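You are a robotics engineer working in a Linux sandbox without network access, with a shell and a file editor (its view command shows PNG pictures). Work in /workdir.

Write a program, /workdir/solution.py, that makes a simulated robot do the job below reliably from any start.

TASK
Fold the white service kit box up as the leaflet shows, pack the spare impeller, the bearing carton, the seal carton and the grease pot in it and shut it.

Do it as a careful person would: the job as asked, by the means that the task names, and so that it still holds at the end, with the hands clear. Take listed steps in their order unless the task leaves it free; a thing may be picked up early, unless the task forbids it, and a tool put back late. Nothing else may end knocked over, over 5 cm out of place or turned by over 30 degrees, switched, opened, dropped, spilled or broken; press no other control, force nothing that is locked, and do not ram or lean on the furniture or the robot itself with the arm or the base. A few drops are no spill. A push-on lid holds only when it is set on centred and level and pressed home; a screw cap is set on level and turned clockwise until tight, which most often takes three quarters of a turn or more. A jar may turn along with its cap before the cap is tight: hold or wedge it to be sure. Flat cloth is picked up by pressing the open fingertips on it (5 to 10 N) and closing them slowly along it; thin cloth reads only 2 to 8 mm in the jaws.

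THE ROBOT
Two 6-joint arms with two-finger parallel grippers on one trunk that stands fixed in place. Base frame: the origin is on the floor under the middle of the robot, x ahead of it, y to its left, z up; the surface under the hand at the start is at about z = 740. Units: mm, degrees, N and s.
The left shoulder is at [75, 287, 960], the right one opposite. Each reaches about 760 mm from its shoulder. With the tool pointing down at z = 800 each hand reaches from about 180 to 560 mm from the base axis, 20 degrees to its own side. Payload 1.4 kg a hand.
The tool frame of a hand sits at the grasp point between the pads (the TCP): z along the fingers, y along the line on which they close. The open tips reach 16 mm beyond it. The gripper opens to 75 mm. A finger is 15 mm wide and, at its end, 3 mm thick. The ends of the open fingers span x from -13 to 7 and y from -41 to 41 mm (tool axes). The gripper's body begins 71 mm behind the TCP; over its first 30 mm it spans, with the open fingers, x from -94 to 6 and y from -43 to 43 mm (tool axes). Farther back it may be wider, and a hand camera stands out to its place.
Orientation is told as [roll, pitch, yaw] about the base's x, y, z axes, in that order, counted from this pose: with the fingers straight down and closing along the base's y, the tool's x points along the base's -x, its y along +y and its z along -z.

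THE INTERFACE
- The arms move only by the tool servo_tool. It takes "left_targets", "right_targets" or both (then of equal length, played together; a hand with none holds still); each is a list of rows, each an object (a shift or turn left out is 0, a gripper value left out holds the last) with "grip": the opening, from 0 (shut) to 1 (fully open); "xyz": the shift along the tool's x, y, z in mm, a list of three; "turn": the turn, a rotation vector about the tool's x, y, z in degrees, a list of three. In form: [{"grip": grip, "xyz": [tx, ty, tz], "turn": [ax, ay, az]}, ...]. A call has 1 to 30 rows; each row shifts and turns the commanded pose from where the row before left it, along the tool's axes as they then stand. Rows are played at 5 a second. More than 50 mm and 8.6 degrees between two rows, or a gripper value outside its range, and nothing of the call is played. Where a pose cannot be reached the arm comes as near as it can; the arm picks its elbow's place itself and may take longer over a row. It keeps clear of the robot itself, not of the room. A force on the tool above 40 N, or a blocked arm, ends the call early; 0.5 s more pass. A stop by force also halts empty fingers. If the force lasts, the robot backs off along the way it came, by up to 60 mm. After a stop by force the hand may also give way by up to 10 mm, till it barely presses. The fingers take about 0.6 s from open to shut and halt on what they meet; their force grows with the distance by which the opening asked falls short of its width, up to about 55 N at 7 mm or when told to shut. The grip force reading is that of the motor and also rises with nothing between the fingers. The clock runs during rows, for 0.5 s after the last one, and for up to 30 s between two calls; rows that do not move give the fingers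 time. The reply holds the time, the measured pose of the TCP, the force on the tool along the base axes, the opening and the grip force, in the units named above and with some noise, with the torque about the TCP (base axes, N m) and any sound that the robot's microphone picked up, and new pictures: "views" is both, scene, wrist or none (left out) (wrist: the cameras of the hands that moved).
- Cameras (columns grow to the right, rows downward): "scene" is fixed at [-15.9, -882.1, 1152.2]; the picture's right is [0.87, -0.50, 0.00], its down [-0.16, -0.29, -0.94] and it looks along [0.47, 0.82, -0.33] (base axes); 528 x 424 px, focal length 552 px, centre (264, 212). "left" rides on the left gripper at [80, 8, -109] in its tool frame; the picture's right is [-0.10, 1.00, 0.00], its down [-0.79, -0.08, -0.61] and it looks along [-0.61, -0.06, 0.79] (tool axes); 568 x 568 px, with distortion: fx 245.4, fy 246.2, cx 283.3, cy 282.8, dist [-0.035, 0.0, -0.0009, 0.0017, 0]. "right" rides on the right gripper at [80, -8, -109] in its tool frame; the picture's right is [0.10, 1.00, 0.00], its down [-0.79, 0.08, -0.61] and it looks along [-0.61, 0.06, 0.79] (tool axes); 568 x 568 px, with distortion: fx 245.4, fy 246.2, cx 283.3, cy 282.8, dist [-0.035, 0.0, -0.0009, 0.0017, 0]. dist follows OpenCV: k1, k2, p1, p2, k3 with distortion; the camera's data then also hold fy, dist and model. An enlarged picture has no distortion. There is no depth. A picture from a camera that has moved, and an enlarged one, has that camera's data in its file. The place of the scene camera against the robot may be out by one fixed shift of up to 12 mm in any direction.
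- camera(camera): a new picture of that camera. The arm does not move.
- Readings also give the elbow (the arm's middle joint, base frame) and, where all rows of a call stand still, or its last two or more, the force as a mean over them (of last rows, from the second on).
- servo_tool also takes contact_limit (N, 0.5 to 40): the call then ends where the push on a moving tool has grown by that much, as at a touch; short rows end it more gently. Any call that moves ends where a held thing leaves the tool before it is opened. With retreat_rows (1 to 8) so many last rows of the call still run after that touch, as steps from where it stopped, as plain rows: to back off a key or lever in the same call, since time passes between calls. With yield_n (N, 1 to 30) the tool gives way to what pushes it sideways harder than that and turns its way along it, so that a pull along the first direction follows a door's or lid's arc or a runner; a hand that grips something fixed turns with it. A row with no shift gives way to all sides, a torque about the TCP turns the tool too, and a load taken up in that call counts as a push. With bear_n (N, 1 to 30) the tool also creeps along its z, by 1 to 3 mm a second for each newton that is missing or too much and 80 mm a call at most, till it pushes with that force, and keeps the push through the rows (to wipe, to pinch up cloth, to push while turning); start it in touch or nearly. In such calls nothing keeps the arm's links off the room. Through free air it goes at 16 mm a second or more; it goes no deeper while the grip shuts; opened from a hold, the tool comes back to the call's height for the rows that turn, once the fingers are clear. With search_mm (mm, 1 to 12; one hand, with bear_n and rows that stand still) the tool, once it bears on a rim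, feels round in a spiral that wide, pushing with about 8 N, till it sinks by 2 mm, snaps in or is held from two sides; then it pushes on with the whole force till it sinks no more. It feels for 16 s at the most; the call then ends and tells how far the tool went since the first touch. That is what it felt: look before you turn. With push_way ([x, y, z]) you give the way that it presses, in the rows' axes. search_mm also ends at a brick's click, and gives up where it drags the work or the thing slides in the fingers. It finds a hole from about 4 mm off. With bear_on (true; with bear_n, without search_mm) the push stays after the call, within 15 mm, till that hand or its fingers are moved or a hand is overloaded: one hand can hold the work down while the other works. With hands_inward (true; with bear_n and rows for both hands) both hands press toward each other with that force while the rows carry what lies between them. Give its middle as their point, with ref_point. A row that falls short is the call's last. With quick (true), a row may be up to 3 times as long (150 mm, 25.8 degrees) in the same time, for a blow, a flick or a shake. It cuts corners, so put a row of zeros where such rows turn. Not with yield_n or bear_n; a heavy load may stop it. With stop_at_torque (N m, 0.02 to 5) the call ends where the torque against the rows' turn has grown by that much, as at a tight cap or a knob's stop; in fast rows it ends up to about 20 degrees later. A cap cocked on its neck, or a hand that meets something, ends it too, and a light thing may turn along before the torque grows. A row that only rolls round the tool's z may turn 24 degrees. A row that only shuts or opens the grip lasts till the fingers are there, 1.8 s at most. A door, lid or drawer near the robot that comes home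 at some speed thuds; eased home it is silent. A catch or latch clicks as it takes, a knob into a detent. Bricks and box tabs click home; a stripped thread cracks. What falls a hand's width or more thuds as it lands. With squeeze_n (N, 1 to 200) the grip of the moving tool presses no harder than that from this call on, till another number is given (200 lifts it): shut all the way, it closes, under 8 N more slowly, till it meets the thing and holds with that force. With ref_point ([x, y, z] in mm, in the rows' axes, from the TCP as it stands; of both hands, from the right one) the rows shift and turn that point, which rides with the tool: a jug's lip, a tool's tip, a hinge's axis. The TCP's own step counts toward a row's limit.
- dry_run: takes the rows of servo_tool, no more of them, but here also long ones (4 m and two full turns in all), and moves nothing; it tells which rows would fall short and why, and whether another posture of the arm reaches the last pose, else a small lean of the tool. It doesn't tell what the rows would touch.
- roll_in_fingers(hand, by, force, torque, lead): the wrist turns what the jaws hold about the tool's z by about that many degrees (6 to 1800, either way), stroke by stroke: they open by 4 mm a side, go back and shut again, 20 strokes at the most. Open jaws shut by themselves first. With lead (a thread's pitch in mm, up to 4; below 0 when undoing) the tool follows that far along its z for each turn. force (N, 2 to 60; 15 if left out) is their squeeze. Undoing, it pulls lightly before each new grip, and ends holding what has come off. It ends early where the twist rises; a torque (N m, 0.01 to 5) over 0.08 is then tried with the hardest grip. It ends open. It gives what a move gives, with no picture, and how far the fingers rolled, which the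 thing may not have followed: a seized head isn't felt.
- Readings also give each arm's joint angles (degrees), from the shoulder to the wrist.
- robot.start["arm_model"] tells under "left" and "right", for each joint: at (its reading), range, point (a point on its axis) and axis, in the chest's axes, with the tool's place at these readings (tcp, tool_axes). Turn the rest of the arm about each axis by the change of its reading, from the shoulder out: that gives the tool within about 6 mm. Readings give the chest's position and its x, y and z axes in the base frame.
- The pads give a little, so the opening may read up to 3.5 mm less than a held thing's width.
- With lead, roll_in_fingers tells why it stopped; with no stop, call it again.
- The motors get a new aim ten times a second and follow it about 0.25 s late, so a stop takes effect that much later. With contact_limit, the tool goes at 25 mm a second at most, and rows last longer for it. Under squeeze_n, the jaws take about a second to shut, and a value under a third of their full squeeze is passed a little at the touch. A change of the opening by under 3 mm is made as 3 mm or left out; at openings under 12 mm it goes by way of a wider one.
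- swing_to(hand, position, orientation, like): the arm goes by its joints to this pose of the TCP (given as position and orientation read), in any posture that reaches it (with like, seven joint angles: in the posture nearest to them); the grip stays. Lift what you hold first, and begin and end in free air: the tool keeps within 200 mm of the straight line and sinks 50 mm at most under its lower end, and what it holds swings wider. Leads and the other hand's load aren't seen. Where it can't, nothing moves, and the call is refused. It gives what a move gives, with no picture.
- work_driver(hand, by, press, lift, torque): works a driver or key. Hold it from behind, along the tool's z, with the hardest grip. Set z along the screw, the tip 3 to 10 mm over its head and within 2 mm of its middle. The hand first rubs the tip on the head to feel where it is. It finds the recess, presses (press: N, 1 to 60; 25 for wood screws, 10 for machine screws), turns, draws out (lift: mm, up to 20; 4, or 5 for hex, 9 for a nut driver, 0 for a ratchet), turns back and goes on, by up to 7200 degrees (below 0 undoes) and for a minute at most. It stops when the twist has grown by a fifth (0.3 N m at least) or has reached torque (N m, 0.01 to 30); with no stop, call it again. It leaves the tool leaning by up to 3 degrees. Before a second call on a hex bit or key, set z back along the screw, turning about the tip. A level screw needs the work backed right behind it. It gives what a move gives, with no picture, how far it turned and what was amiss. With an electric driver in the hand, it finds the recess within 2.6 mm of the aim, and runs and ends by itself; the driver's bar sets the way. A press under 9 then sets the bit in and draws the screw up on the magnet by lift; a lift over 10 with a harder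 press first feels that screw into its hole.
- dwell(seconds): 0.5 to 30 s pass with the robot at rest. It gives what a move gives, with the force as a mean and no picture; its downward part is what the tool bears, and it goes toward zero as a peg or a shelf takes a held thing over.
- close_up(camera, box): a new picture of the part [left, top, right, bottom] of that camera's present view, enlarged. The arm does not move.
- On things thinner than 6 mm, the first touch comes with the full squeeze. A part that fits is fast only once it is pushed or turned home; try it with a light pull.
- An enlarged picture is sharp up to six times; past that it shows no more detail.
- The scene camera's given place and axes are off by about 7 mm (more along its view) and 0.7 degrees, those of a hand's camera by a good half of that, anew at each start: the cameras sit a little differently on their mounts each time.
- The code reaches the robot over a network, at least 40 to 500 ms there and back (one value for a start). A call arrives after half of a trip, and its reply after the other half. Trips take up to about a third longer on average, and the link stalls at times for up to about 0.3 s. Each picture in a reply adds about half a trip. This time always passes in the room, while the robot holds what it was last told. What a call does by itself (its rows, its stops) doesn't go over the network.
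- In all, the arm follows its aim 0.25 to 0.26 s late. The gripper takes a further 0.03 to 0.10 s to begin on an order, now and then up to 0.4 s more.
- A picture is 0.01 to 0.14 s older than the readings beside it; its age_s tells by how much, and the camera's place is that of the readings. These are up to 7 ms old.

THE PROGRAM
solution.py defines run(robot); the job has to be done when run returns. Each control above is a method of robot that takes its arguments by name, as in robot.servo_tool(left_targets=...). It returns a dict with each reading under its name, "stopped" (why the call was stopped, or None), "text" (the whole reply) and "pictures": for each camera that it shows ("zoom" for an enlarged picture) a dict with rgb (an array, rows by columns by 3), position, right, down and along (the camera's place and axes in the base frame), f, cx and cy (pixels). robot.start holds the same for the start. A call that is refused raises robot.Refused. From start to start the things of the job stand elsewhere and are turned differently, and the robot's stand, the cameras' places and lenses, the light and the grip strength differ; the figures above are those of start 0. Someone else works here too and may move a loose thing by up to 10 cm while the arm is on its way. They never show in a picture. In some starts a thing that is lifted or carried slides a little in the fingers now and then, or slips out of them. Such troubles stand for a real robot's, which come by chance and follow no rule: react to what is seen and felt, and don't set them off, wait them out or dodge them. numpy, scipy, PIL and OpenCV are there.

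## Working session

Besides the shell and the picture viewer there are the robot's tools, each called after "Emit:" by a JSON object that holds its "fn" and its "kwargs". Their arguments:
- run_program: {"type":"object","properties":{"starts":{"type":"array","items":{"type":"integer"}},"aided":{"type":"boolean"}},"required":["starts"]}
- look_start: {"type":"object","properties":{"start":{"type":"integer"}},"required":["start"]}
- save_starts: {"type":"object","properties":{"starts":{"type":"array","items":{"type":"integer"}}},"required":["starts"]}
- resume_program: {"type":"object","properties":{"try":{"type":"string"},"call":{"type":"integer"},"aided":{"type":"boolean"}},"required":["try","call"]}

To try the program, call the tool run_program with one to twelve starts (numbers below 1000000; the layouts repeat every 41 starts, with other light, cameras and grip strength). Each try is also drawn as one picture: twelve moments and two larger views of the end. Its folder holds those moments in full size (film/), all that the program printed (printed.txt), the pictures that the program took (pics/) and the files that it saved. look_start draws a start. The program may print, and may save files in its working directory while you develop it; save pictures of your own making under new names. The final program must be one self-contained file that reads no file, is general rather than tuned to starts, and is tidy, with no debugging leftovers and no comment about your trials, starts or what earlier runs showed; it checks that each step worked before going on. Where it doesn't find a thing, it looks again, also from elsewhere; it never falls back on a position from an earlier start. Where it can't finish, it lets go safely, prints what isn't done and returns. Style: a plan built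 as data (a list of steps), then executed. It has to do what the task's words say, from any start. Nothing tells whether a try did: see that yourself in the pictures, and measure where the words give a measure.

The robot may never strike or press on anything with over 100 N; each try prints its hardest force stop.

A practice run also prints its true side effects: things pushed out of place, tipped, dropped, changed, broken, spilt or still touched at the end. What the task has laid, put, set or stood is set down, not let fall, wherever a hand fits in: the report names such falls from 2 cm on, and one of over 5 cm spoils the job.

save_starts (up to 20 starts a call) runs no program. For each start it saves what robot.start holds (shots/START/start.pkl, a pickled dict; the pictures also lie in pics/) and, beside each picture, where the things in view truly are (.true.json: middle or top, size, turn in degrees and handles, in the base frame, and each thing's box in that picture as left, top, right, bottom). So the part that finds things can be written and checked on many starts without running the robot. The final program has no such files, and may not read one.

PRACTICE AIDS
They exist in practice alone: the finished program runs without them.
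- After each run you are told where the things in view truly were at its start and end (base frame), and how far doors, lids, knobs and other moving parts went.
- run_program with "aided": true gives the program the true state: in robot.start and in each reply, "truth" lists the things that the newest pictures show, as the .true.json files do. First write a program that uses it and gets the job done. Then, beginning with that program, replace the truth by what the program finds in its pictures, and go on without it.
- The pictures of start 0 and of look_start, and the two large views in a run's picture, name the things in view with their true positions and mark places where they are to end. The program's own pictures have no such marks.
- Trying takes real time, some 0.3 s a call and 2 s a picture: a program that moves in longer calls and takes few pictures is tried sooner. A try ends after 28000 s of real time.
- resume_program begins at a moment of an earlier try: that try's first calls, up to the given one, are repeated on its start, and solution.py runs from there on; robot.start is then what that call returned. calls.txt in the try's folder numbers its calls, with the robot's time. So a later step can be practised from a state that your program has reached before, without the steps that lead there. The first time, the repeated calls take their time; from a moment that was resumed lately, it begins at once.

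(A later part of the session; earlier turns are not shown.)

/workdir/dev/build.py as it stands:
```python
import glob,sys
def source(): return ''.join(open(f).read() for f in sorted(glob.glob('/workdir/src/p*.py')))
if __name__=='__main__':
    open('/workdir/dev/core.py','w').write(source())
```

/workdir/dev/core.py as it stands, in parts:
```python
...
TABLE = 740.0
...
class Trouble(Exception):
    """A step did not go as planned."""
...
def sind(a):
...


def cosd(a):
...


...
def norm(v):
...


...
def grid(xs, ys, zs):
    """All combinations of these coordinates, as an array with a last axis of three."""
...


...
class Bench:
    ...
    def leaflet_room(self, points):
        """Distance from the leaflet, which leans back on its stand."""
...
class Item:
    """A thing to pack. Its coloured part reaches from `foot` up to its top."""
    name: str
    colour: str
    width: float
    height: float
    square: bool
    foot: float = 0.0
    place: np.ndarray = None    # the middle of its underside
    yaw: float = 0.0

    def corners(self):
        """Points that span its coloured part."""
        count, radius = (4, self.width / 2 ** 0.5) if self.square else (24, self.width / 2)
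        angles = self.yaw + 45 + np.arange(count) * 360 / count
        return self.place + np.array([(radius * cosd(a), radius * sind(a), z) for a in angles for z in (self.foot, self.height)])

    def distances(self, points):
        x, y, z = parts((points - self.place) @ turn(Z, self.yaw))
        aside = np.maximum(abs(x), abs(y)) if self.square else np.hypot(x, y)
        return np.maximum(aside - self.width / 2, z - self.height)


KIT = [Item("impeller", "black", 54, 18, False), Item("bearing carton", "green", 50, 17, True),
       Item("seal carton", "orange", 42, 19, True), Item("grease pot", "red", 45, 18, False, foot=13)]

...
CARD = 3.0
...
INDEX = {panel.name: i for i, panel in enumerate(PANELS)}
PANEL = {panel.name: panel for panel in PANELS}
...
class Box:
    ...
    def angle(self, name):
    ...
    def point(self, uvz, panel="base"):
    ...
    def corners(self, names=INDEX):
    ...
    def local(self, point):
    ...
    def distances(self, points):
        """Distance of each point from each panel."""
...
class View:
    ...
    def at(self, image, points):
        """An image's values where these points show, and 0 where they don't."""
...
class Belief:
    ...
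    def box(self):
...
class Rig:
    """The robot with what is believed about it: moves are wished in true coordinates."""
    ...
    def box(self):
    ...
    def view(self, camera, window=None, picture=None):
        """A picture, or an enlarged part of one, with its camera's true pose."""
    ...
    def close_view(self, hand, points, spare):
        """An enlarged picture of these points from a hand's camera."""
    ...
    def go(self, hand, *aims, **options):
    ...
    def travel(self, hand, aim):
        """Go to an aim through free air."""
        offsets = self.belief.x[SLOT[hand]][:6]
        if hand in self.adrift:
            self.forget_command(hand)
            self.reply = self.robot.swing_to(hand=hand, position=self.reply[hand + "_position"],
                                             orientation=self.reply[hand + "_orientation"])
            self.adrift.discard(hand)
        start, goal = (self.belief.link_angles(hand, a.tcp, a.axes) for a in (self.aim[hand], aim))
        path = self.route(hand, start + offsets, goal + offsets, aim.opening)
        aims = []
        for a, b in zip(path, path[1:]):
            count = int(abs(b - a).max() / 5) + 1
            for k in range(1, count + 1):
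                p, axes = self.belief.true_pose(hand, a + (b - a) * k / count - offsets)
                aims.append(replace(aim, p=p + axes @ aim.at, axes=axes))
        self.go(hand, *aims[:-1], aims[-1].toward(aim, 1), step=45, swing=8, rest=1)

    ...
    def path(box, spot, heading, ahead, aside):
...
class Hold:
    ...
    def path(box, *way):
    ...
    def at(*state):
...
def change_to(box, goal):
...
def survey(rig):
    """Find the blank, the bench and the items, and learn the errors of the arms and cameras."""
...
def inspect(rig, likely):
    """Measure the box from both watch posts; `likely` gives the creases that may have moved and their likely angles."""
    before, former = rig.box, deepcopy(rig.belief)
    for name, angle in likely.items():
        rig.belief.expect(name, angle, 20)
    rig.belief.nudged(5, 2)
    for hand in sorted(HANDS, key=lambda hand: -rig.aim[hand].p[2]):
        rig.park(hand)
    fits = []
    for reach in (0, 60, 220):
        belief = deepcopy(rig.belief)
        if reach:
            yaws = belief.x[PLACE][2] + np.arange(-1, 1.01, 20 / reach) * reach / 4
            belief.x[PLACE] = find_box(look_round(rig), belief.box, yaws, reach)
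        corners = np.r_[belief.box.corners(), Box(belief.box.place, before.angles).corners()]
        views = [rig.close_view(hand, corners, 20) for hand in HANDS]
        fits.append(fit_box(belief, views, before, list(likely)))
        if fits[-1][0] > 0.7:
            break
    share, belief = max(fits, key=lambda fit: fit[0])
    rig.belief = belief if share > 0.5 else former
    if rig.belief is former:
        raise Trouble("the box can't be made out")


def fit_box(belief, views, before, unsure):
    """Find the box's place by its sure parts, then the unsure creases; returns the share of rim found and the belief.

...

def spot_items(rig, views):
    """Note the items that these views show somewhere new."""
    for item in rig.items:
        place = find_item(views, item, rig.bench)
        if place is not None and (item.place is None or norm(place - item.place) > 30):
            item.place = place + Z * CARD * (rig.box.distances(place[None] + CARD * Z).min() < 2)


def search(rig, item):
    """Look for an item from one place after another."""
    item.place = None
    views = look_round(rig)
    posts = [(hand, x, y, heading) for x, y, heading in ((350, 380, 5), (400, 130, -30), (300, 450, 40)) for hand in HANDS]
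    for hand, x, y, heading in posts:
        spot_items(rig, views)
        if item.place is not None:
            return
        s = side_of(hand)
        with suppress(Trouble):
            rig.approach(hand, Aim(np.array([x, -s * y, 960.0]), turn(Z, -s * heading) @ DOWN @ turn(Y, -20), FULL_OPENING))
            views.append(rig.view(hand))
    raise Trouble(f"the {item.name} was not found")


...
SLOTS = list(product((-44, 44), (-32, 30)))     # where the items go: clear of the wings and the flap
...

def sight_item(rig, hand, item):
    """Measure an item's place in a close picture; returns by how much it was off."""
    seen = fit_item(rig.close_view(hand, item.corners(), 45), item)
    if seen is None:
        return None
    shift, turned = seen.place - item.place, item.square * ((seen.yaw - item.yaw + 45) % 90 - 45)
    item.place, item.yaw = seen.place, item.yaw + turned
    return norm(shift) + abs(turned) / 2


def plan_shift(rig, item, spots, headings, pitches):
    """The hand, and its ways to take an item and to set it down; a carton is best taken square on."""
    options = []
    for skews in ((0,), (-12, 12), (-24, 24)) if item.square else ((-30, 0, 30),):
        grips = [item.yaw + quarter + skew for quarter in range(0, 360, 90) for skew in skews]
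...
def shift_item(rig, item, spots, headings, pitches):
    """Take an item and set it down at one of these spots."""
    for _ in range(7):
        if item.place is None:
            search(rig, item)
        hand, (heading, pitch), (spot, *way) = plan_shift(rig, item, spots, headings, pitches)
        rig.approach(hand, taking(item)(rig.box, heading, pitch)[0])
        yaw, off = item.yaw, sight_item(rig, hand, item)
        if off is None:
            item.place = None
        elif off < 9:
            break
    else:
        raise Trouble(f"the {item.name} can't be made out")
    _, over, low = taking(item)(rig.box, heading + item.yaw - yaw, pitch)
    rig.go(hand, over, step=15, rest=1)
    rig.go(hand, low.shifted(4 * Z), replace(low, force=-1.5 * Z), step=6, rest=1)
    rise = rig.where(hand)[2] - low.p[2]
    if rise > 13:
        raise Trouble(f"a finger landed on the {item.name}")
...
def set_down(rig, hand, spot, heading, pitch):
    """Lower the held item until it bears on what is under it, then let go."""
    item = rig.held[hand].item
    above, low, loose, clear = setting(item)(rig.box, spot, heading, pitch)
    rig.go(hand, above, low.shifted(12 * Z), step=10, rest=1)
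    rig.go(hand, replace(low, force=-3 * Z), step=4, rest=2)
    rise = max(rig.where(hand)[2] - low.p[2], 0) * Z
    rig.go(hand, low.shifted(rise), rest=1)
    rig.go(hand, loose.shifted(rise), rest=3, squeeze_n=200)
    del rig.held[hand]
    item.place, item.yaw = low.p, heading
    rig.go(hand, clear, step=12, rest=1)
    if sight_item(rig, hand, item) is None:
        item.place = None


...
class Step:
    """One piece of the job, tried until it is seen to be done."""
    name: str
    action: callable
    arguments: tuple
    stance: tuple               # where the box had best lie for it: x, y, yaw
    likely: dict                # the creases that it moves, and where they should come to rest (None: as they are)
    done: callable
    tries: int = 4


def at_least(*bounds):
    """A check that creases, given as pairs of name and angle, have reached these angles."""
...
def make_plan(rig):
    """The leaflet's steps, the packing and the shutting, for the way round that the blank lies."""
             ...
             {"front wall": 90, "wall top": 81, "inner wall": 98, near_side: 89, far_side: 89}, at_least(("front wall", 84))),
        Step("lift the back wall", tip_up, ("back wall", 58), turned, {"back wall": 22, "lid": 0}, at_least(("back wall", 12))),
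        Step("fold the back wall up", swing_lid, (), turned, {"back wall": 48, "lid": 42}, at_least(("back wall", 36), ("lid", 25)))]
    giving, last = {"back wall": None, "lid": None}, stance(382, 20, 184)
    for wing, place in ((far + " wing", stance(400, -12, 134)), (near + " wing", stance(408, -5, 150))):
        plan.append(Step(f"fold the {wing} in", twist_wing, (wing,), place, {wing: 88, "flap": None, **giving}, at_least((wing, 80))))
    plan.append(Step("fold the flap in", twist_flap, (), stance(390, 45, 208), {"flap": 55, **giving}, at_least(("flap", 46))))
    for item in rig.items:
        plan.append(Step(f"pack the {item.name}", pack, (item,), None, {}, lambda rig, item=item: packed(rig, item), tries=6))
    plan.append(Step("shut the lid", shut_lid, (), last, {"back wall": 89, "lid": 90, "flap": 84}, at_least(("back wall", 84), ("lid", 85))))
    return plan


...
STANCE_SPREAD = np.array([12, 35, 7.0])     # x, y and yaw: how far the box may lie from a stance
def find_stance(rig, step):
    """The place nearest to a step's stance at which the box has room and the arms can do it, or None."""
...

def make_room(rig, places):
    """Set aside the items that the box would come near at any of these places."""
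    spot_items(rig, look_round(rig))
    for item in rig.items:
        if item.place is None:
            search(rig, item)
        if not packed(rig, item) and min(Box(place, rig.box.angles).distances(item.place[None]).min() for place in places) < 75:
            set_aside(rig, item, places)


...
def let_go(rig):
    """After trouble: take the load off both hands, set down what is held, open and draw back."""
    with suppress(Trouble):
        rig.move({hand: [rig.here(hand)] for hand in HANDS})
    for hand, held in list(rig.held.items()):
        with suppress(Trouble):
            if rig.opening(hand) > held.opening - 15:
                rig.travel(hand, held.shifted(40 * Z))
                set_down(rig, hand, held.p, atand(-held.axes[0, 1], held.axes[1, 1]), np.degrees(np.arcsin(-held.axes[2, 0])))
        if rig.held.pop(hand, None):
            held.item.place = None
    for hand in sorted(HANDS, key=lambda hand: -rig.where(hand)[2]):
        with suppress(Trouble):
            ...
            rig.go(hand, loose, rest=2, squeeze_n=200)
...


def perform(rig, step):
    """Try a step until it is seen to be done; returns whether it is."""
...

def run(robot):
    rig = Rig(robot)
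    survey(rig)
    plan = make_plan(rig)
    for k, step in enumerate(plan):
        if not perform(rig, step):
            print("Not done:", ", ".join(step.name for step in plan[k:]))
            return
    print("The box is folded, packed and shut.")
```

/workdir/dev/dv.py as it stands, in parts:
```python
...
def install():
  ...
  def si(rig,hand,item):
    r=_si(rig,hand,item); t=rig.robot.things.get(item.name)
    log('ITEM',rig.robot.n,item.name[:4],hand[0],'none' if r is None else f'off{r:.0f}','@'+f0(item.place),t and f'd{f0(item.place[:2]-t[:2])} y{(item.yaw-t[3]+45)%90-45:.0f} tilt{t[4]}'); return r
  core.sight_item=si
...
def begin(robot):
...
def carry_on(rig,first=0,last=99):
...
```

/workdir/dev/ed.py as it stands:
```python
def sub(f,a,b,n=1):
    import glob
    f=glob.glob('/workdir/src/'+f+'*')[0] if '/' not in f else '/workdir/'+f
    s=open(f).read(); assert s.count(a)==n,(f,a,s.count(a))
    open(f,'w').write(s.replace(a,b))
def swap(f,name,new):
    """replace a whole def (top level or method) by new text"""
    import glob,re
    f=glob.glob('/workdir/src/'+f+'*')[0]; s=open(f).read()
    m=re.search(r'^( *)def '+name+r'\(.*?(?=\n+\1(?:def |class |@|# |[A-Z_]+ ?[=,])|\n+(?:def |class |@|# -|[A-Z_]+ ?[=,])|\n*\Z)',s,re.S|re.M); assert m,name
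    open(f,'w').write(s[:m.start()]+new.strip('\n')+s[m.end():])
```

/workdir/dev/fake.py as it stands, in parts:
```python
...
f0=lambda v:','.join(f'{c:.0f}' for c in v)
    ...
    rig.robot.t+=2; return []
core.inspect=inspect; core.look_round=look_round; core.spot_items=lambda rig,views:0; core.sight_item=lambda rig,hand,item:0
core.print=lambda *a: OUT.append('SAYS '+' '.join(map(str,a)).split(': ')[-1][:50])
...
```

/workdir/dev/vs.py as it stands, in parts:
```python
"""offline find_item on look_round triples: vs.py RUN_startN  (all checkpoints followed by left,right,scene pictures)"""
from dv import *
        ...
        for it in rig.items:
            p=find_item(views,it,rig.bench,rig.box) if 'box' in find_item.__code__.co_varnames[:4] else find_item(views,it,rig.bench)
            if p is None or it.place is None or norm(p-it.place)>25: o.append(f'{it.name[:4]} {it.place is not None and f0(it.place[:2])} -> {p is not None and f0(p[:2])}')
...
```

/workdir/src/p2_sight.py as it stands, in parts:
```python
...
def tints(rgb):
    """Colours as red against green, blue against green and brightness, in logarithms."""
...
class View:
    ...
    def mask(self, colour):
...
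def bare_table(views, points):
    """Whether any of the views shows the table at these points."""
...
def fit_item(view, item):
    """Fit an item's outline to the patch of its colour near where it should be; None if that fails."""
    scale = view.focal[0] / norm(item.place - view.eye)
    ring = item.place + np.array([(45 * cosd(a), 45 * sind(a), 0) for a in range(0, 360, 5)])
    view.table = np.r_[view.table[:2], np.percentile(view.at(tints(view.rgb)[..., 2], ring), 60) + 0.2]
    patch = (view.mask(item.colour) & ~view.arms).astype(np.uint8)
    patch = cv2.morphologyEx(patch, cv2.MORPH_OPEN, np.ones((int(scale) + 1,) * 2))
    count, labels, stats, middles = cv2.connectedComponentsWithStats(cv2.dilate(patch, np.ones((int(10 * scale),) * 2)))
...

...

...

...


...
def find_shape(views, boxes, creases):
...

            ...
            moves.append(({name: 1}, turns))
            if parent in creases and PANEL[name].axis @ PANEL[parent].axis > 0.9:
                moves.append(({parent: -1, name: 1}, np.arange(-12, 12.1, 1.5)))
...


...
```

View /workdir/view/a.png

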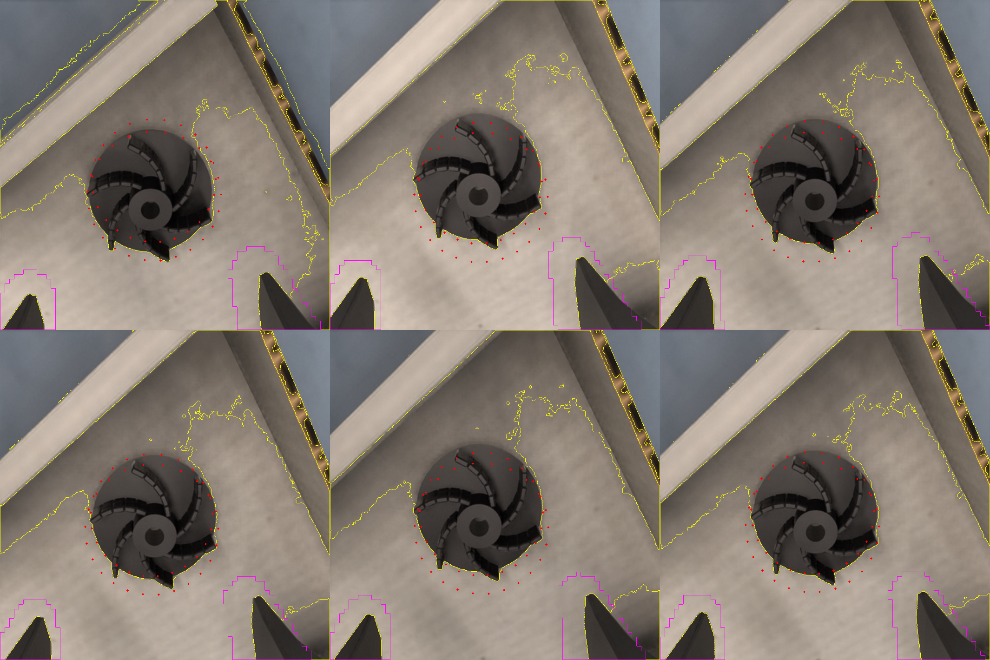

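```bash
cd /workdir/dev; cat > /tmp/e1.py <<'EOF'
from ed import *
sub('p2','''            if parent in creases and PANEL[name].axis @ PANEL[parent].axis > 0.9:''','''            if parent in creases and PANEL[name].axis @ PANEL[parent].axis > 0.9 and min(PANEL[name].width, PANEL[parent].width) > 20:''')
sub('p2','''    ring = item.place + np.array([(45 * cosd(a), 45 * sind(a), 0) for a in range(0, 360, 5)])
    view.table = np.r_[view.table[:2], np.percentile(view.at(tints(view.rgb)[..., 2], ring), 60) + 0.2]
    patch''','''    ring = item.place + np.array([(45 * cosd(a), 45 * sind(a), 0) for a in range(0, 360, 5)])
    shade = (tints(view.rgb) - view.table * [1, 1, 0]) @ [-1, 1, 1]
    view.table = np.r_[view.table[:2], np.percentile(view.at(shade, ring), 60) + 0.2]      # black is told from what lies round it
    patch''')
EOF
PYTHONPATH=. python3 /tmp/e1.py; cd ..; python3 dev/build.py; export OMP_NUM_THREADS=1; cd dev; python3 vi.py '07[89]*/obs/item*.pkl' ':6' | wc -l;  python3 vs.py 079_start10 079_start0 079_start2 079_start19| cut -c1-150 | head -40
```

```text
0
079_start10 401 386,60,172 impe 504,380 -> 300,-32
079_start10 421 386,60,172 impe 300,-32 -> 500,388
079_start10 532 384,20,185 impe False -> 320,-112
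079_start0 489 407,35,141 impe 358,466 -> 396,652
079_start0 528 395,-3,170 impe 396,652 -> 356,456
079_start0 593 386,20,183 impe False -> 420,48
079_start0 655 386,20,183 impe False -> 420,48
079_start0 715 386,20,183 impe False -> 416,48
079_start0 766 386,19,183 impe False -> 420,48
079_start0 822 386,19,183 impe False -> 416,48
079_start2 463 424,-54,47 seal 360,-468 -> False
```

View /workdir/view/a.png

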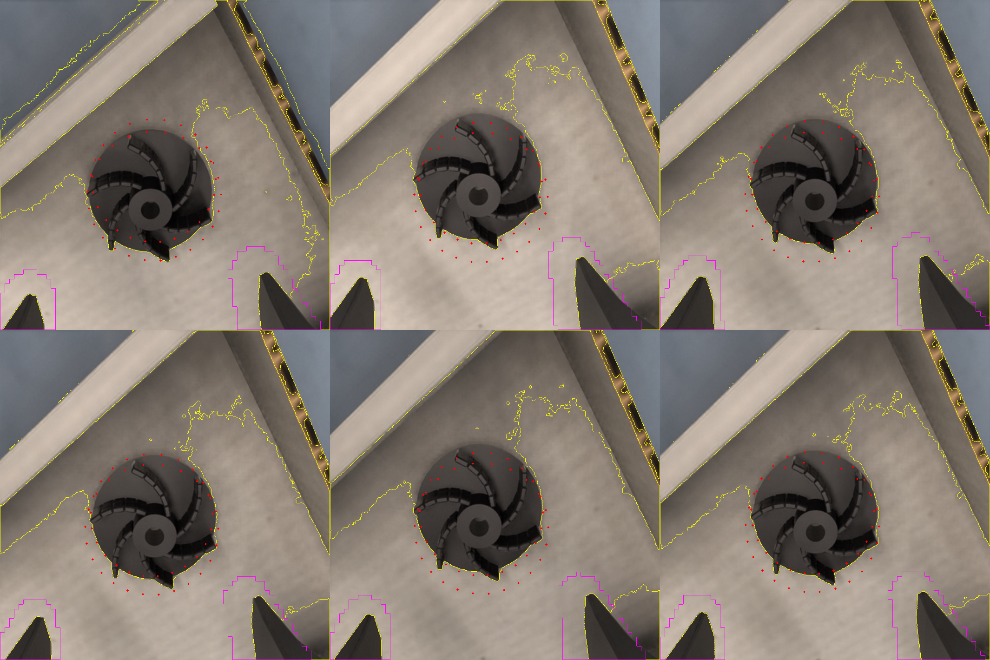

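```bash
cd /workdir/dev; python3 vi.py '079*/obs/item05[2-9]*.pkl' ':12' all
```

```text
start0 0564 impe d-1,1
start0 0566 impe d-2,1
start0 0580 impe d-1,3
start0 0599 impe d-1,0
start10 0529 impe d9,2
start2 0520 bear d-11,1
start2 0522 bear d-10,1
start2 0536 bear d-9,-1
start2 0542 seal d-6,1
start2 0544 seal d-5,2
start2 0558 seal d-9,1
start2 0563 grea d-7,4
start2 0576 grea d-10,2
```

View /workdir/view/a.png

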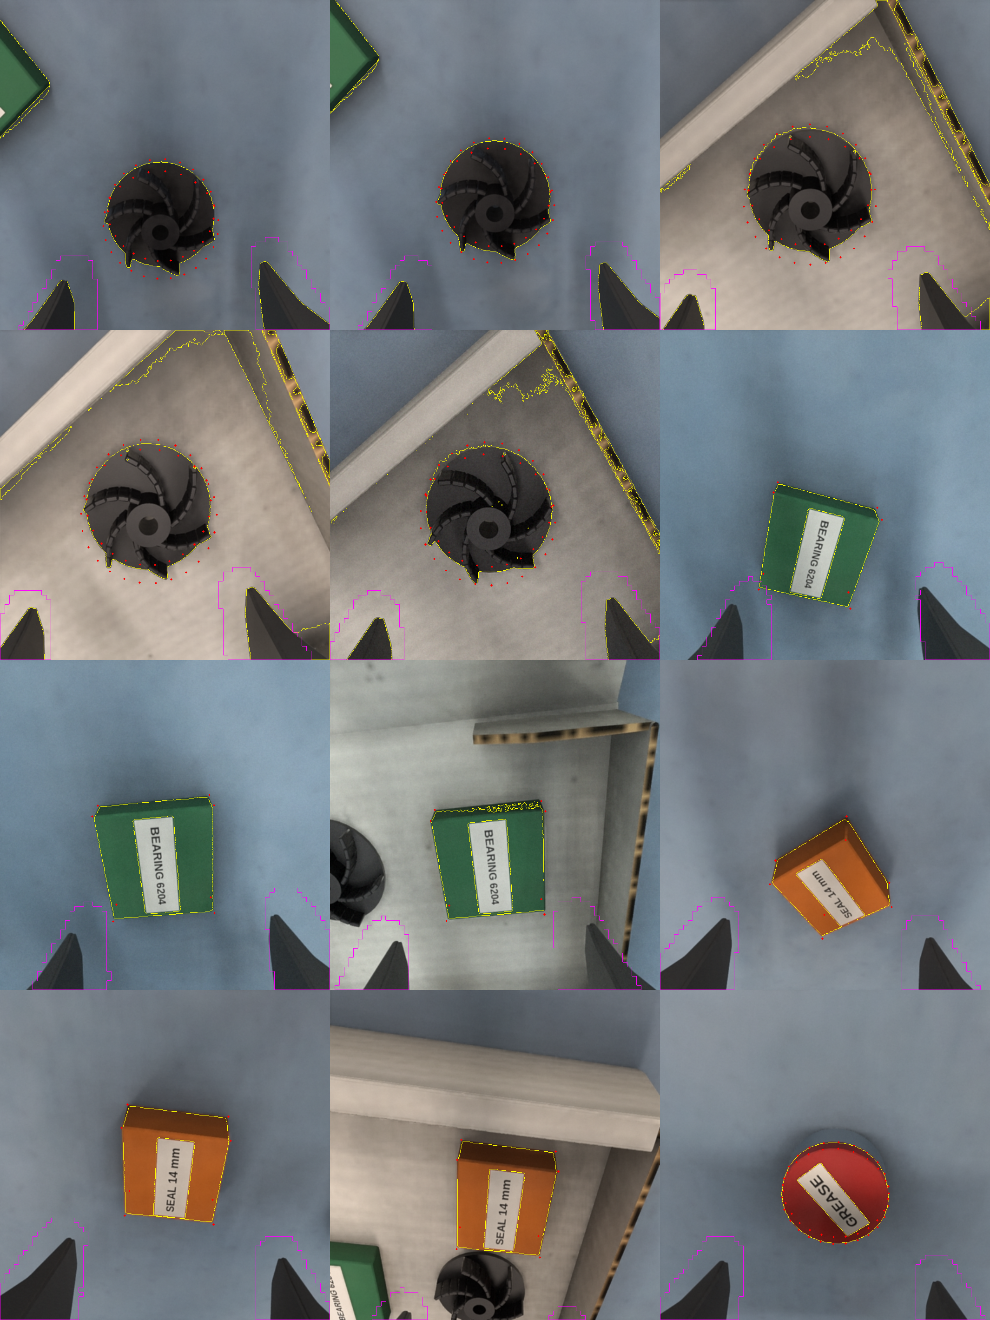

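```bash
cd /workdir/dev; cat > /tmp/e1.py <<'EOF'
from ed import *
sub('p1','''    place: np.ndarray = None    # the middle of its underside
    yaw: float = 0.0
''','''    place: np.ndarray = None    # the middle of its underside
    yaw: float = 0.0
    inside: np.ndarray = None   # its place in the box's frame, while it lies in the tray
    missed: tuple = ()          # places at which it was sought in vain

    def settle(self, place, box):
        in_tray = box.angle("front wall") > 80 and (abs(box.local(place)[:2]) < PANEL["base"].outline.max(0)).all()
        self.place, self.inside = place, box.local(place) if in_tray else None

    def lose(self):
        self.missed += () if self.place is None else (self.place,)
        self.place = self.inside = None

    def top(self, share):
        """Points on its top, at this share of the way from the middle to the rim."""
        return self.place + (self.corners()[1::2] - self.place) * [share, share, 1]
''')
swap('p2','find_item','''
def find_item(views, item, bench, box):
    """Where the views agree on a patch of the item's colour and size on table or card, or None."""
    cell = 4
    points = grid(np.arange(bench.edge - 60, 900, cell), np.arange(-700, 701, cell), TABLE + (item.foot + item.height) / 2)
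    distance = norm(grid(range(-14, 15), range(-14, 15), 0)) * cell
    disc, ring = (part / part.sum() for part in (distance < 0.45 * item.width, abs(distance - item.width / 2 - 22) < 6))
    scores = 0
    for view in views:
        own, table, card = (view.at(view.mask(colour) & ~view.arms, points).astype(np.float32) for colour in (item.colour, "table", "card"))
        patch = np.maximum(cv2.filter2D(own, -1, disc - 1.5 * ring), 0)
        scores += patch * cv2.filter2D(table + card, -1, ring) - 0.5 * cv2.filter2D(table, -1, disc)
    hopeful = (scores > 0.15) & (bench.leaflet_room(points) > 0)
    points, scores = points[hopeful], scores[hopeful]
    standing = [box.corners([name])[:, 2].max() > TABLE + 12 for name in INDEX]
    scores[(box.distances(points)[standing] < 0.4 * item.width).any(0)] *= 0.1      # shadows lie there
    for place in item.missed:
        scores[norm(points - place) < 30] *= 0.3
    return points[scores.argmax()] * [1, 1, 0] + TABLE * Z if len(points) else None
''')
swap('p5','spot_items','''
def spot_items(rig, views):
    """Find the items that are lost, or whose places these views show bare."""
    for item in rig.items:
        if item.place is None or bare_table(views, item.top(0.5)).mean() > 0.7:
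            place = find_item(views, item, rig.bench, rig.box)
            if place is not None:
                item.settle(place + Z * CARD * (rig.box.distances(place[None] + CARD * Z).min() < 2), rig.box)
''')
sub('p5','''    """Look for an item from one place after another."""
    item.place = None
''','''    """Look for a lost item from one place after another."""
''')
sub('p5','''    if rig.belief is former:
        raise Trouble("the box can't be made out")
''','''    if rig.belief is former:
        raise Trouble("the box can't be made out")
    for item in rig.items:
        if item.inside is not None:
            item.place = rig.box.point(item.inside)
''')
swap('p5','sight_item','''
def sight_item(rig, hand, item):
    """Measure an item's place in a close picture; returns by how much it was off, or None if it isn't there."""
    view = rig.close_view(hand, item.corners(), 45)
    seen = fit_item(view, item)
    if seen is None and view.at(view.mask(item.colour), item.top(0.75)).mean() > 0.6 and item.inside is not None:
        return 0
    if seen is None:
        return item.lose()
    shift, turned = seen.place - item.place, item.square * ((seen.yaw - item.yaw + 45) % 90 - 45)
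    item.settle(seen.place, rig.box)
    item.yaw += turned
    return norm(shift) + abs(turned) / 2
''')
sub('p5','''        if off is None:
            item.place = None
        elif off < 9:
            break''','''        if off is not None and off < 9:
            break''')
sub('p5','''    item.place, item.yaw = low.p, heading
    rig.go(hand, clear, step=12, rest=1)
    if sight_item(rig, hand, item) is None:
        item.place = None
''','''    item.settle(low.p, rig.box)
    item.yaw, item.missed = heading, ()
    rig.go(hand, clear, step=12, rest=1)
    sight_item(rig, hand, item)
''')
swap('p5','packed','''
def packed(item):
    return item.inside is not None and abs(item.inside[:2] - SLOTS).max(1).min() < 13
''')
sub('p6','''lambda rig, item=item: packed(rig, item)''','''lambda rig, item=item: packed(item)''')
sub('p6','''if not packed(rig, item) and min(''','''if item.inside is None and min(''')
sub('p6','''            held.item.place = None''','''            held.item.lose()''')
sub('p3','''            self.reply = self.robot.swing_to(hand=hand, position=self.reply[hand + "_position"],
                                             orientation=self.reply[hand + "_orientation"])
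''','''            with suppress(self.robot.Refused):
                self.reply = self.robot.swing_to(hand=hand, position=self.reply[hand + "_position"],
                                                 orientation=self.reply[hand + "_orientation"])
''')
sub('p6','''    for item in rig.items:
        plan.append(Step(f"pack the {item.name}", pack, (item,), None, {}, lambda rig, item=item: packed(item), tries=6))
    plan.append(Step("shut the lid", shut_lid, (), last, {"back wall": 89, "lid": 90, "flap": 84}, at_least(("back wall", 84), ("lid", 85))))
    return plan
''','''    shut = Step("shut the lid", shut_lid, (), last, {"back wall": 89, "lid": 90, "flap": 84}, at_least(("back wall", 84), ("lid", 85)))
    plan.append(Step("set the tray square", take_stance, (shut,), None, {}, partial(ready_for, shut)))
    for item in rig.items:
        plan.append(Step(f"pack the {item.name}", pack, (item,), None, {}, lambda rig, item=item: packed(item)))
    return plan + [shut]
''')
sub('p6','''def make_room(rig, places):''','''def ready_for(step, rig):
    goal = find_stance(rig, step)
    return goal is not None and abs(change_to(rig.box, goal) / STANCE_SPREAD).max() < 0.8


def make_room(rig, places):''')
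sub('p6','''    tries: int = 4''','''    tries: int = 6''')
swap('p6','run','''
def run(robot):
    rig, to_do = Rig(robot), None
    try:
        survey(rig)
        to_do = make_plan(rig)
        while to_do and perform(rig, to_do[0]):
            to_do.pop(0)
    except (Trouble, robot.Refused) as trouble:
        print(trouble)
        let_go(rig)
    if to_do is None:
        print("Not done: the box is not folded, packed or shut.")
    elif to_do:
        print("Not done:", ", ".join(step.name for step in to_do))
    else:
        print("The box is folded, packed and shut.")
''')
sub('dev/dv.py',"""'@'+f0(item.place),t and f'd""","""item.place is not None and '@'+f0(item.place),t and item.place is not None and f'd""")
sub('dev/vs.py',"""p=find_item(views,it,rig.bench,rig.box) if 'box' in find_item.__code__.co_varnames[:4] else find_item(views,it,rig.bench)""","""p=find_item(views,it,rig.bench,rig.box); bare=it.place is not None and bare_table(views,it.top(.5)).mean()
            if bare>.4: o.append(f'{it.name[:4]} bare{bare:.1f}')""")
EOF
PYTHONPATH=. python3 /tmp/e1.py; cd ..; python3 dev/build.py; export OMP_NUM_THREADS=1; cd dev; python3 vs.py 079_start10 079_start0 079_start2 079_start19 079_start13| cut -c1-150 | head -40; cd ..; python3 dev/fake.py '[32,0]'
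```

```text
079_start10 33 545,97,189 impe bare0.7
079_start10 141 416,35,183 impe bare0.7
079_start10 201 358,28,183 impe bare0.7
079_start10 347 382,27,180 impe bare0.7
079_start10 411 388,60,171 impe 300,-32 -> 500,388
079_start10 421 386,60,172 impe 300,-32 -> 500,388
079_start10 532 384,20,185 impe False -> 324,-124
079_start0 77 430,19,184 impe bare0.7
079_start0 186 363,28,182 impe bare0.8
079_start0 215 373,23,184 impe bare0.7
079_start0 359 387,30,181 impe bare0.8
079_start0 433 367,32,171 impe bare0.7
079_start0 489 407,35,141 impe bare0.4 impe 358,466 -> 396,652
079_start0 528 395,-3,170 impe 396,652 -> 356,456
079_start0 593 386,20,183 impe False -> 420,48
079_start0 655 386,20,183 impe False -> 420,48
079_start0 715 386,20,183 impe False -> 416,48
079_start0 766 386,19,183 impe False -> 420,48
079_start0 822 386,19,183 impe False -> 416,48
079_start2 31 339,-36,-4 impe bare0.6
079_start2 119 429,-33,-1 impe bare0.7
079_start2 179 357,-26,-2 impe bare0.7
079_start2 320 381,-26,0 impe bare0.8
079_start2 463 424,-54,47 seal 360,-468 -> False
079_start19 32 507,67,188 impe bare0.8
079_start19 138 466,34,181 impe bare0.9
079_start19 183 378,28,180 impe bare0.8
079_start19 225 376,29,171 impe bare0.9
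079_start19 462 397,-16,183 impe bare0.9
079_start13 32 435,-112,174 impe bare0.7
== 32 e156 L544,-160,16 @359,-86,10 |0 s:imp d338,-63,14 |1 d327,-104,-1 |2 s:bea c384,0,-7 |3 SAYS the box can't be moved to where it is needed FAILED sim343 cpu11
== 0 e188 L624,-110,-12 @428,18,-175 |2 s:bea s:gre c364,30,-180 |15 c382,20,-176 |16 s:imp sim1357 cpu21
```

```bash
cd /workdir/dev; cat > /tmp/e1.py <<'EOF'
from ed import *
sub('p5','''        if item.place is None or bare_table(views, item.top(0.5)).mean() > 0.7:
''','''        if item.place is None or (bare_table(views, item.top(0.5)).mean() > 0.7
                                  and max(view.at(view.mask(item.colour), item.top(0.5)).mean() for view in views) < 0.2):
''')
EOF
PYTHONPATH=. python3 /tmp/e1.py; cd ..; python3 dev/build.py; cat > solution.py <<'EOF'
import sys; sys.path.insert(0,'/workdir/dev')
from dv import *
def run(robot):
    carry_on(begin(robot))
EOF
python3 -c "import solution"; rm -rf dev/src_ctx10a; cp -r src dev/src_ctx10a; mkdir -p /tmp/fk; cp dev/core.py /tmp/fk/
```

```text
(no output)
```

Emit:
{"fn": "run_program", "kwargs": {"starts": [1,3,4,9,13,17,19,23,27,29,35,38], "aided": true}}

```text
start 1: the program ran to its end; ended at 638 s after 275 calls; force stops 0; side effects: none; picture: runs/080_start1/film.png
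truly, at the start (base frame, mm): white service kit box middle [303.0, 37.0, 741.0], turned 160.0 degrees; spare impeller middle [312.0, 327.0, 749.0], turned 17.0 degrees; white service kit box inside top [302.0, 35.0, 743.0], turned 160.0 degrees; bearing carton middle [402.0, 371.0, 748.0], turned 163.0 degrees; seal carton middle [394.0, -254.0, 749.0], turned -134.0 degrees; grease pot middle [491.0, -368.0, 749.0], turned -115.0 degrees; white service kit box inner wall middle [360.0, 196.0, 741.0], turned to -0.0 degrees (shut 90.0, open 0.0); white service kit box wall top middle [351.0, 170.0, 741.0], turned to -0.0 degrees (shut 90.0, open 0.0); white service kit box left back ear middle [380.0, -110.0, 741.0], turned to 0.0 degrees (shut 90.0, open 0.0); white service kit box front wall middle [341.0, 143.0, 741.0], turned to -0.0 degrees (shut 90.0, open 0.0); white service kit box back wall middle [265.0, -69.0, 741.0], turned to -0.0 degrees (shut 90.0, open 0.0); white service kit box left lid wing middle [333.0, -210.0, 741.0], turned to 0.0 degrees (shut 90.0, open 0.0); white service kit box lid middle [229.0, -169.0, 741.0], turned to 0.0 degrees (shut 90.0, open 0.0); white service kit box left front ear middle [456.0, 101.0, 741.0], turned to -0.0 degrees (shut 90.0, open 0.0); white service kit box right front ear middle [226.0, 184.0, 741.0], turned to -0.0 degrees (shut 90.0, open 0.0); white service kit box left side middle [418.0, -5.0, 741.0], turned to 0.0 degrees (shut 90.0, open 0.0)
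truly, at the end (base frame, mm): white service kit box middle [368.0, 35.0, 741.0], turned -167.0 degrees; spare impeller middle [312.0, 327.0, 749.0], turned 17.0 degrees; white service kit box inside top [368.0, 34.0, 743.0], turned -167.0 degrees; bearing carton middle [402.0, 371.0, 748.0], turned 163.0 degrees; seal carton middle [383.0, -446.0, 749.0], turned -179.0 degrees; white service kit box right lid wing middle [310.0, -207.0, 742.0], turned to 0.3 degrees (shut 90.0, open 0.0); white service kit box inner wall middle [329.0, 200.0, 742.0], turned to -0.0 degrees (shut 90.0, open 0.0); white service kit box wall top middle [335.0, 173.0, 742.0], turned to 0.3 degrees (shut 90.0, open 0.0); white service kit box lid flap middle [442.0, -278.0, 742.0], turned to 0.3 degrees (shut 90.0, open 0.0); white service kit box front wall middle [342.0, 145.0, 742.0], turned to 0.2 degrees (shut 90.0, open 0.0); white service kit box lid middle [418.0, -178.0, 742.0], turned to -0.2 degrees (shut 90.0, open 0.0); white service kit box right front ear middle [223.0, 117.0, 742.0], turned to 0.0 degrees (shut 90.0, open 0.0); white service kit box right back ear middle [275.0, -101.0, 742.0], turned to 0.1 degrees (shut 90.0, open 0.0); white service kit box left front ear middle [461.0, 173.0, 742.0], turned to 0.0 degrees (shut 90.0, open 0.0); white service kit box back wall middle [393.0, -74.0, 742.0], turned to 0.1 degrees (shut 90.0, open 0.0); white service kit box left lid wing middle [528.0, -156.0, 742.0], turned to 0.2 degrees (shut 90.0, open 0.0)
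truly, parts that move: white service kit box inner wall turns from 90 (shut) to 0 (open) degrees: -0 at the start, -0 to -0 on the way, -0 at the end; white service kit box wall top turns from 90 (shut) to 0 (open) degrees: -0 at the start, -0 to 0.4 on the way, 0.3 at the end; white service kit box left back ear turns from 90 (shut) to 0 (open) degrees: 0 at the start, 0 to 0.1 on the way, 0.1 at the end; white service kit box front wall turns from 90 (shut) to 0 (open) degrees: -0 at the start, -0 to 0.2 on the way, 0.2 at the end; white service kit box back wall turns from 90 (shut) to 0 (open) degrees: -0 at the start, -0.1 to 0.2 on the way, 0.1 at the end; white service kit box left lid wing turns from 90 (shut) to 0 (open) degrees: 0 at the start, 0 to 0.3 on the way, 0.2 at the end; white service kit box lid turns from 90 (shut) to 0 (open) degrees: 0 at the start, -0.2 to 0.1 on the way, -0.2 at the end; white service kit box left front ear turns from 90 (shut) to 0 (open) degrees: -0 at the start, -0 to -0 on the way, 0 at the end

start 3: the program ran to its end; ended at 1674 s after 769 calls; force stops 0; side effects: none; picture: runs/080_start3/film.png
truly, at the start (base frame, mm): white service kit box middle [457.0, 82.0, 741.0], turned 128.0 degrees; spare impeller middle [501.0, 423.0, 749.0], turned -58.0 degrees; white service kit box inside top [456.0, 81.0, 743.0], turned 128.0 degrees; bearing carton middle [406.0, 441.0, 748.0], turned 98.0 degrees; seal carton middle [560.0, -317.0, 749.0], turned -85.0 degrees; grease pot middle [629.0, -109.0, 749.0], turned -165.0 degrees; white service kit box right side middle [382.0, 178.0, 741.0], turned to 0.0 degrees (shut 90.0, open 0.0); white service kit box right back ear middle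 [294.0, 109.0, 741.0], turned to 0.0 degrees (shut 90.0, open 0.0); white service kit box right front ear middle [470.0, 247.0, 741.0], turned to -0.0 degrees (shut 90.0, open 0.0); white service kit box right lid wing middle [213.0, 32.0, 741.0], turned to 0.0 degrees (shut 90.0, open 0.0); white service kit box back wall middle [369.0, 13.0, 741.0], turned to -0.0 degrees (shut 90.0, open 0.0); white service kit box front wall middle [546.0, 151.0, 741.0], turned to -0.0 degrees (shut 90.0, open 0.0); white service kit box wall top middle [568.0, 169.0, 741.0], turned to -0.0 degrees (shut 90.0, open 0.0); white service kit box left lid wing middle [351.0, -144.0, 741.0], turned to 0.0 degrees (shut 90.0, open 0.0); white service kit box inner wall middle [591.0, 186.0, 741.0], turned to -0.0 degrees (shut 90.0, open 0.0); white service kit box lid middle [285.0, -53.0, 741.0], turned to -0.0 degrees (shut 90.0, open 0.0)
truly, at the end (base frame, mm): white service kit box middle [391.0, 50.0, 741.0], turned -169.0 degrees; white service kit box wall top middle [376.0, 132.0, 792.0], turned to 94.7 degrees (shut 90.0, open 0.0); white service kit box front wall middle [375.0, 135.0, 767.0], turned to 89.5 degrees (shut 90.0, open 0.0); white service kit box inner wall middle [376.0, 128.0, 767.0], turned to 84.6 degrees (shut 90.0, open 0.0); white service kit box lid middle [393.0, 43.0, 789.0], turned to 94.7 degrees (shut 90.0, open 0.0); white service kit box right back ear middle [341.0, -45.0, 767.0], turned to 89.5 degrees (shut 90.0, open 0.0); white service kit box right side middle [297.0, 32.0, 767.0], turned to 90.8 degrees (shut 90.0, open 0.0); white service kit box right lid wing middle [301.0, 28.0, 769.0], turned to 88.1 degrees (shut 90.0, open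 0.0); white service kit box back wall middle [408.0, -36.0, 767.0], turned to 87.6 degrees (shut 90.0, open 0.0); white service kit box left side middle [486.0, 68.0, 767.0], turned to 89.8 degrees (shut 90.0, open 0.0)
truly, parts that move: white service kit box right side turns from 90 (shut) to 0 (open) degrees: 0 at the start, 0 to 141.7 on the way, 90.8 at the end; white service kit box right back ear turns from 90 (shut) to 0 (open) degrees: 0 at the start, -14.6 to 155 on the way, 89.5 at the end; white service kit box right front ear turns from 90 (shut) to 0 (open) degrees: -0 at the start, -14.7 to 154.5 on the way, 89.6 at the end; white service kit box right lid wing turns from 90 (shut) to 0 (open) degrees: 0 at the start, 0 to 150.5 on the way, 88.1 at the end; white service kit box back wall turns from 90 (shut) to 0 (open) degrees: -0 at the start, -0.9 to 90.5 on the way, 87.6 at the end; white service kit box front wall turns from 90 (shut) to 0 (open) degrees: -0 at the start, -0.1 to 91.3 on the way, 89.5 at the end; white service kit box wall top turns from 90 (shut) to 0 (open) degrees: -0 at the start, -0.1 to 97 on the way, 94.7 at the end; white service kit box left lid wing turns from 90 (shut) to 0 (open) degrees: 0 at the start, -0.2 to 151.5 on the way, 88 at the end

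start 4: the program ran to its end; ended at 1187 s after 593 calls; force stops 0; side effects: none; picture: runs/080_start4/film.png
truly, at the start (base frame, mm): white service kit box middle [507.0, 15.0, 741.0], turned -21.0 degrees; spare impeller middle [630.0, 474.0, 749.0], turned -54.0 degrees; white service kit box inside top [508.0, 17.0, 743.0], turned -21.0 degrees; bearing carton middle [444.0, 457.0, 748.0], turned -119.0 degrees; seal carton middle [395.0, -246.0, 749.0], turned 52.0 degrees; grease pot middle [479.0, -410.0, 749.0], turned 37.0 degrees; white service kit box left front ear middle [353.0, -46.0, 741.0], turned to -0.0 degrees (shut 90.0, open 0.0); white service kit box left back ear middle [433.0, 163.0, 741.0], turned to 0.0 degrees (shut 90.0, open 0.0); white service kit box inner wall middle [447.0, -143.0, 741.0], turned to -0.0 degrees (shut 90.0, open 0.0); white service kit box wall top middle [457.0, -117.0, 741.0], turned to -0.0 degrees (shut 90.0, open 0.0); white service kit box front wall middle [467.0, -90.0, 741.0], turned to -0.0 degrees (shut 90.0, open 0.0); white service kit box left lid wing middle [482.0, 263.0, 741.0], turned to 0.0 degrees (shut 90.0, open 0.0); white service kit box left side middle [393.0, 59.0, 741.0], turned to 0.0 degrees (shut 90.0, open 0.0); white service kit box back wall middle [547.0, 120.0, 741.0], turned to -0.0 degrees (shut 90.0, open 0.0); white service kit box lid middle [586.0, 220.0, 741.0], turned to 0.0 degrees (shut 90.0, open 0.0); white service kit box right front ear middle [581.0, -133.0, 741.0], turned to -0.0 degrees (shut 90.0, open 0.0)
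truly, at the end (base frame, mm): white service kit box middle [430.0, 20.0, 741.0], turned 38.0 degrees; spare impeller middle [630.0, 474.0, 749.0], turned -54.0 degrees; white service kit box inside top [429.0, 21.0, 743.0], turned 38.0 degrees; bearing carton middle [444.0, 457.0, 748.0], turned -119.0 degrees; seal carton middle [371.0, -424.0, 749.0], turned -1.0 degrees; grease pot middle [479.0, -410.0, 749.0], turned 37.0 degrees; white service kit box lid flap middle [241.0, 261.0, 825.0], turned to 0.2 degrees (shut 90.0, open 0.0); white service kit box right lid wing middle [386.0, 257.0, 790.0], turned to 1.1 degrees (shut 90.0, open 0.0); white service kit box lid middle [300.0, 185.0, 789.0], turned to -1.3 degrees (shut 90.0, open 0.0); white service kit box left lid wing middle [210.0, 118.0, 790.0], turned to 0.2 degrees (shut 90.0, open 0.0); white service kit box right back ear middle [433.0, 128.0, 767.0], turned to 89.2 degrees (shut 90.0, open 0.0); white service kit box back wall middle [362.0, 106.0, 751.0], turned to 21.8 degrees (shut 90.0, open 0.0); white service kit box left front ear middle [430.0, -87.0, 766.0], turned to 89.6 degrees (shut 90.0, open 0.0); white service kit box left back ear middle [326.0, 44.0, 766.0], turned to 89.7 degrees (shut 90.0, open 0.0); white service kit box left side middle [355.0, -40.0, 767.0], turned to 91.5 degrees (shut 90.0, open 0.0); white service kit box wall top middle [482.0, -46.0, 793.0], turned to 85.1 degrees (shut 90.0, open 0.0)
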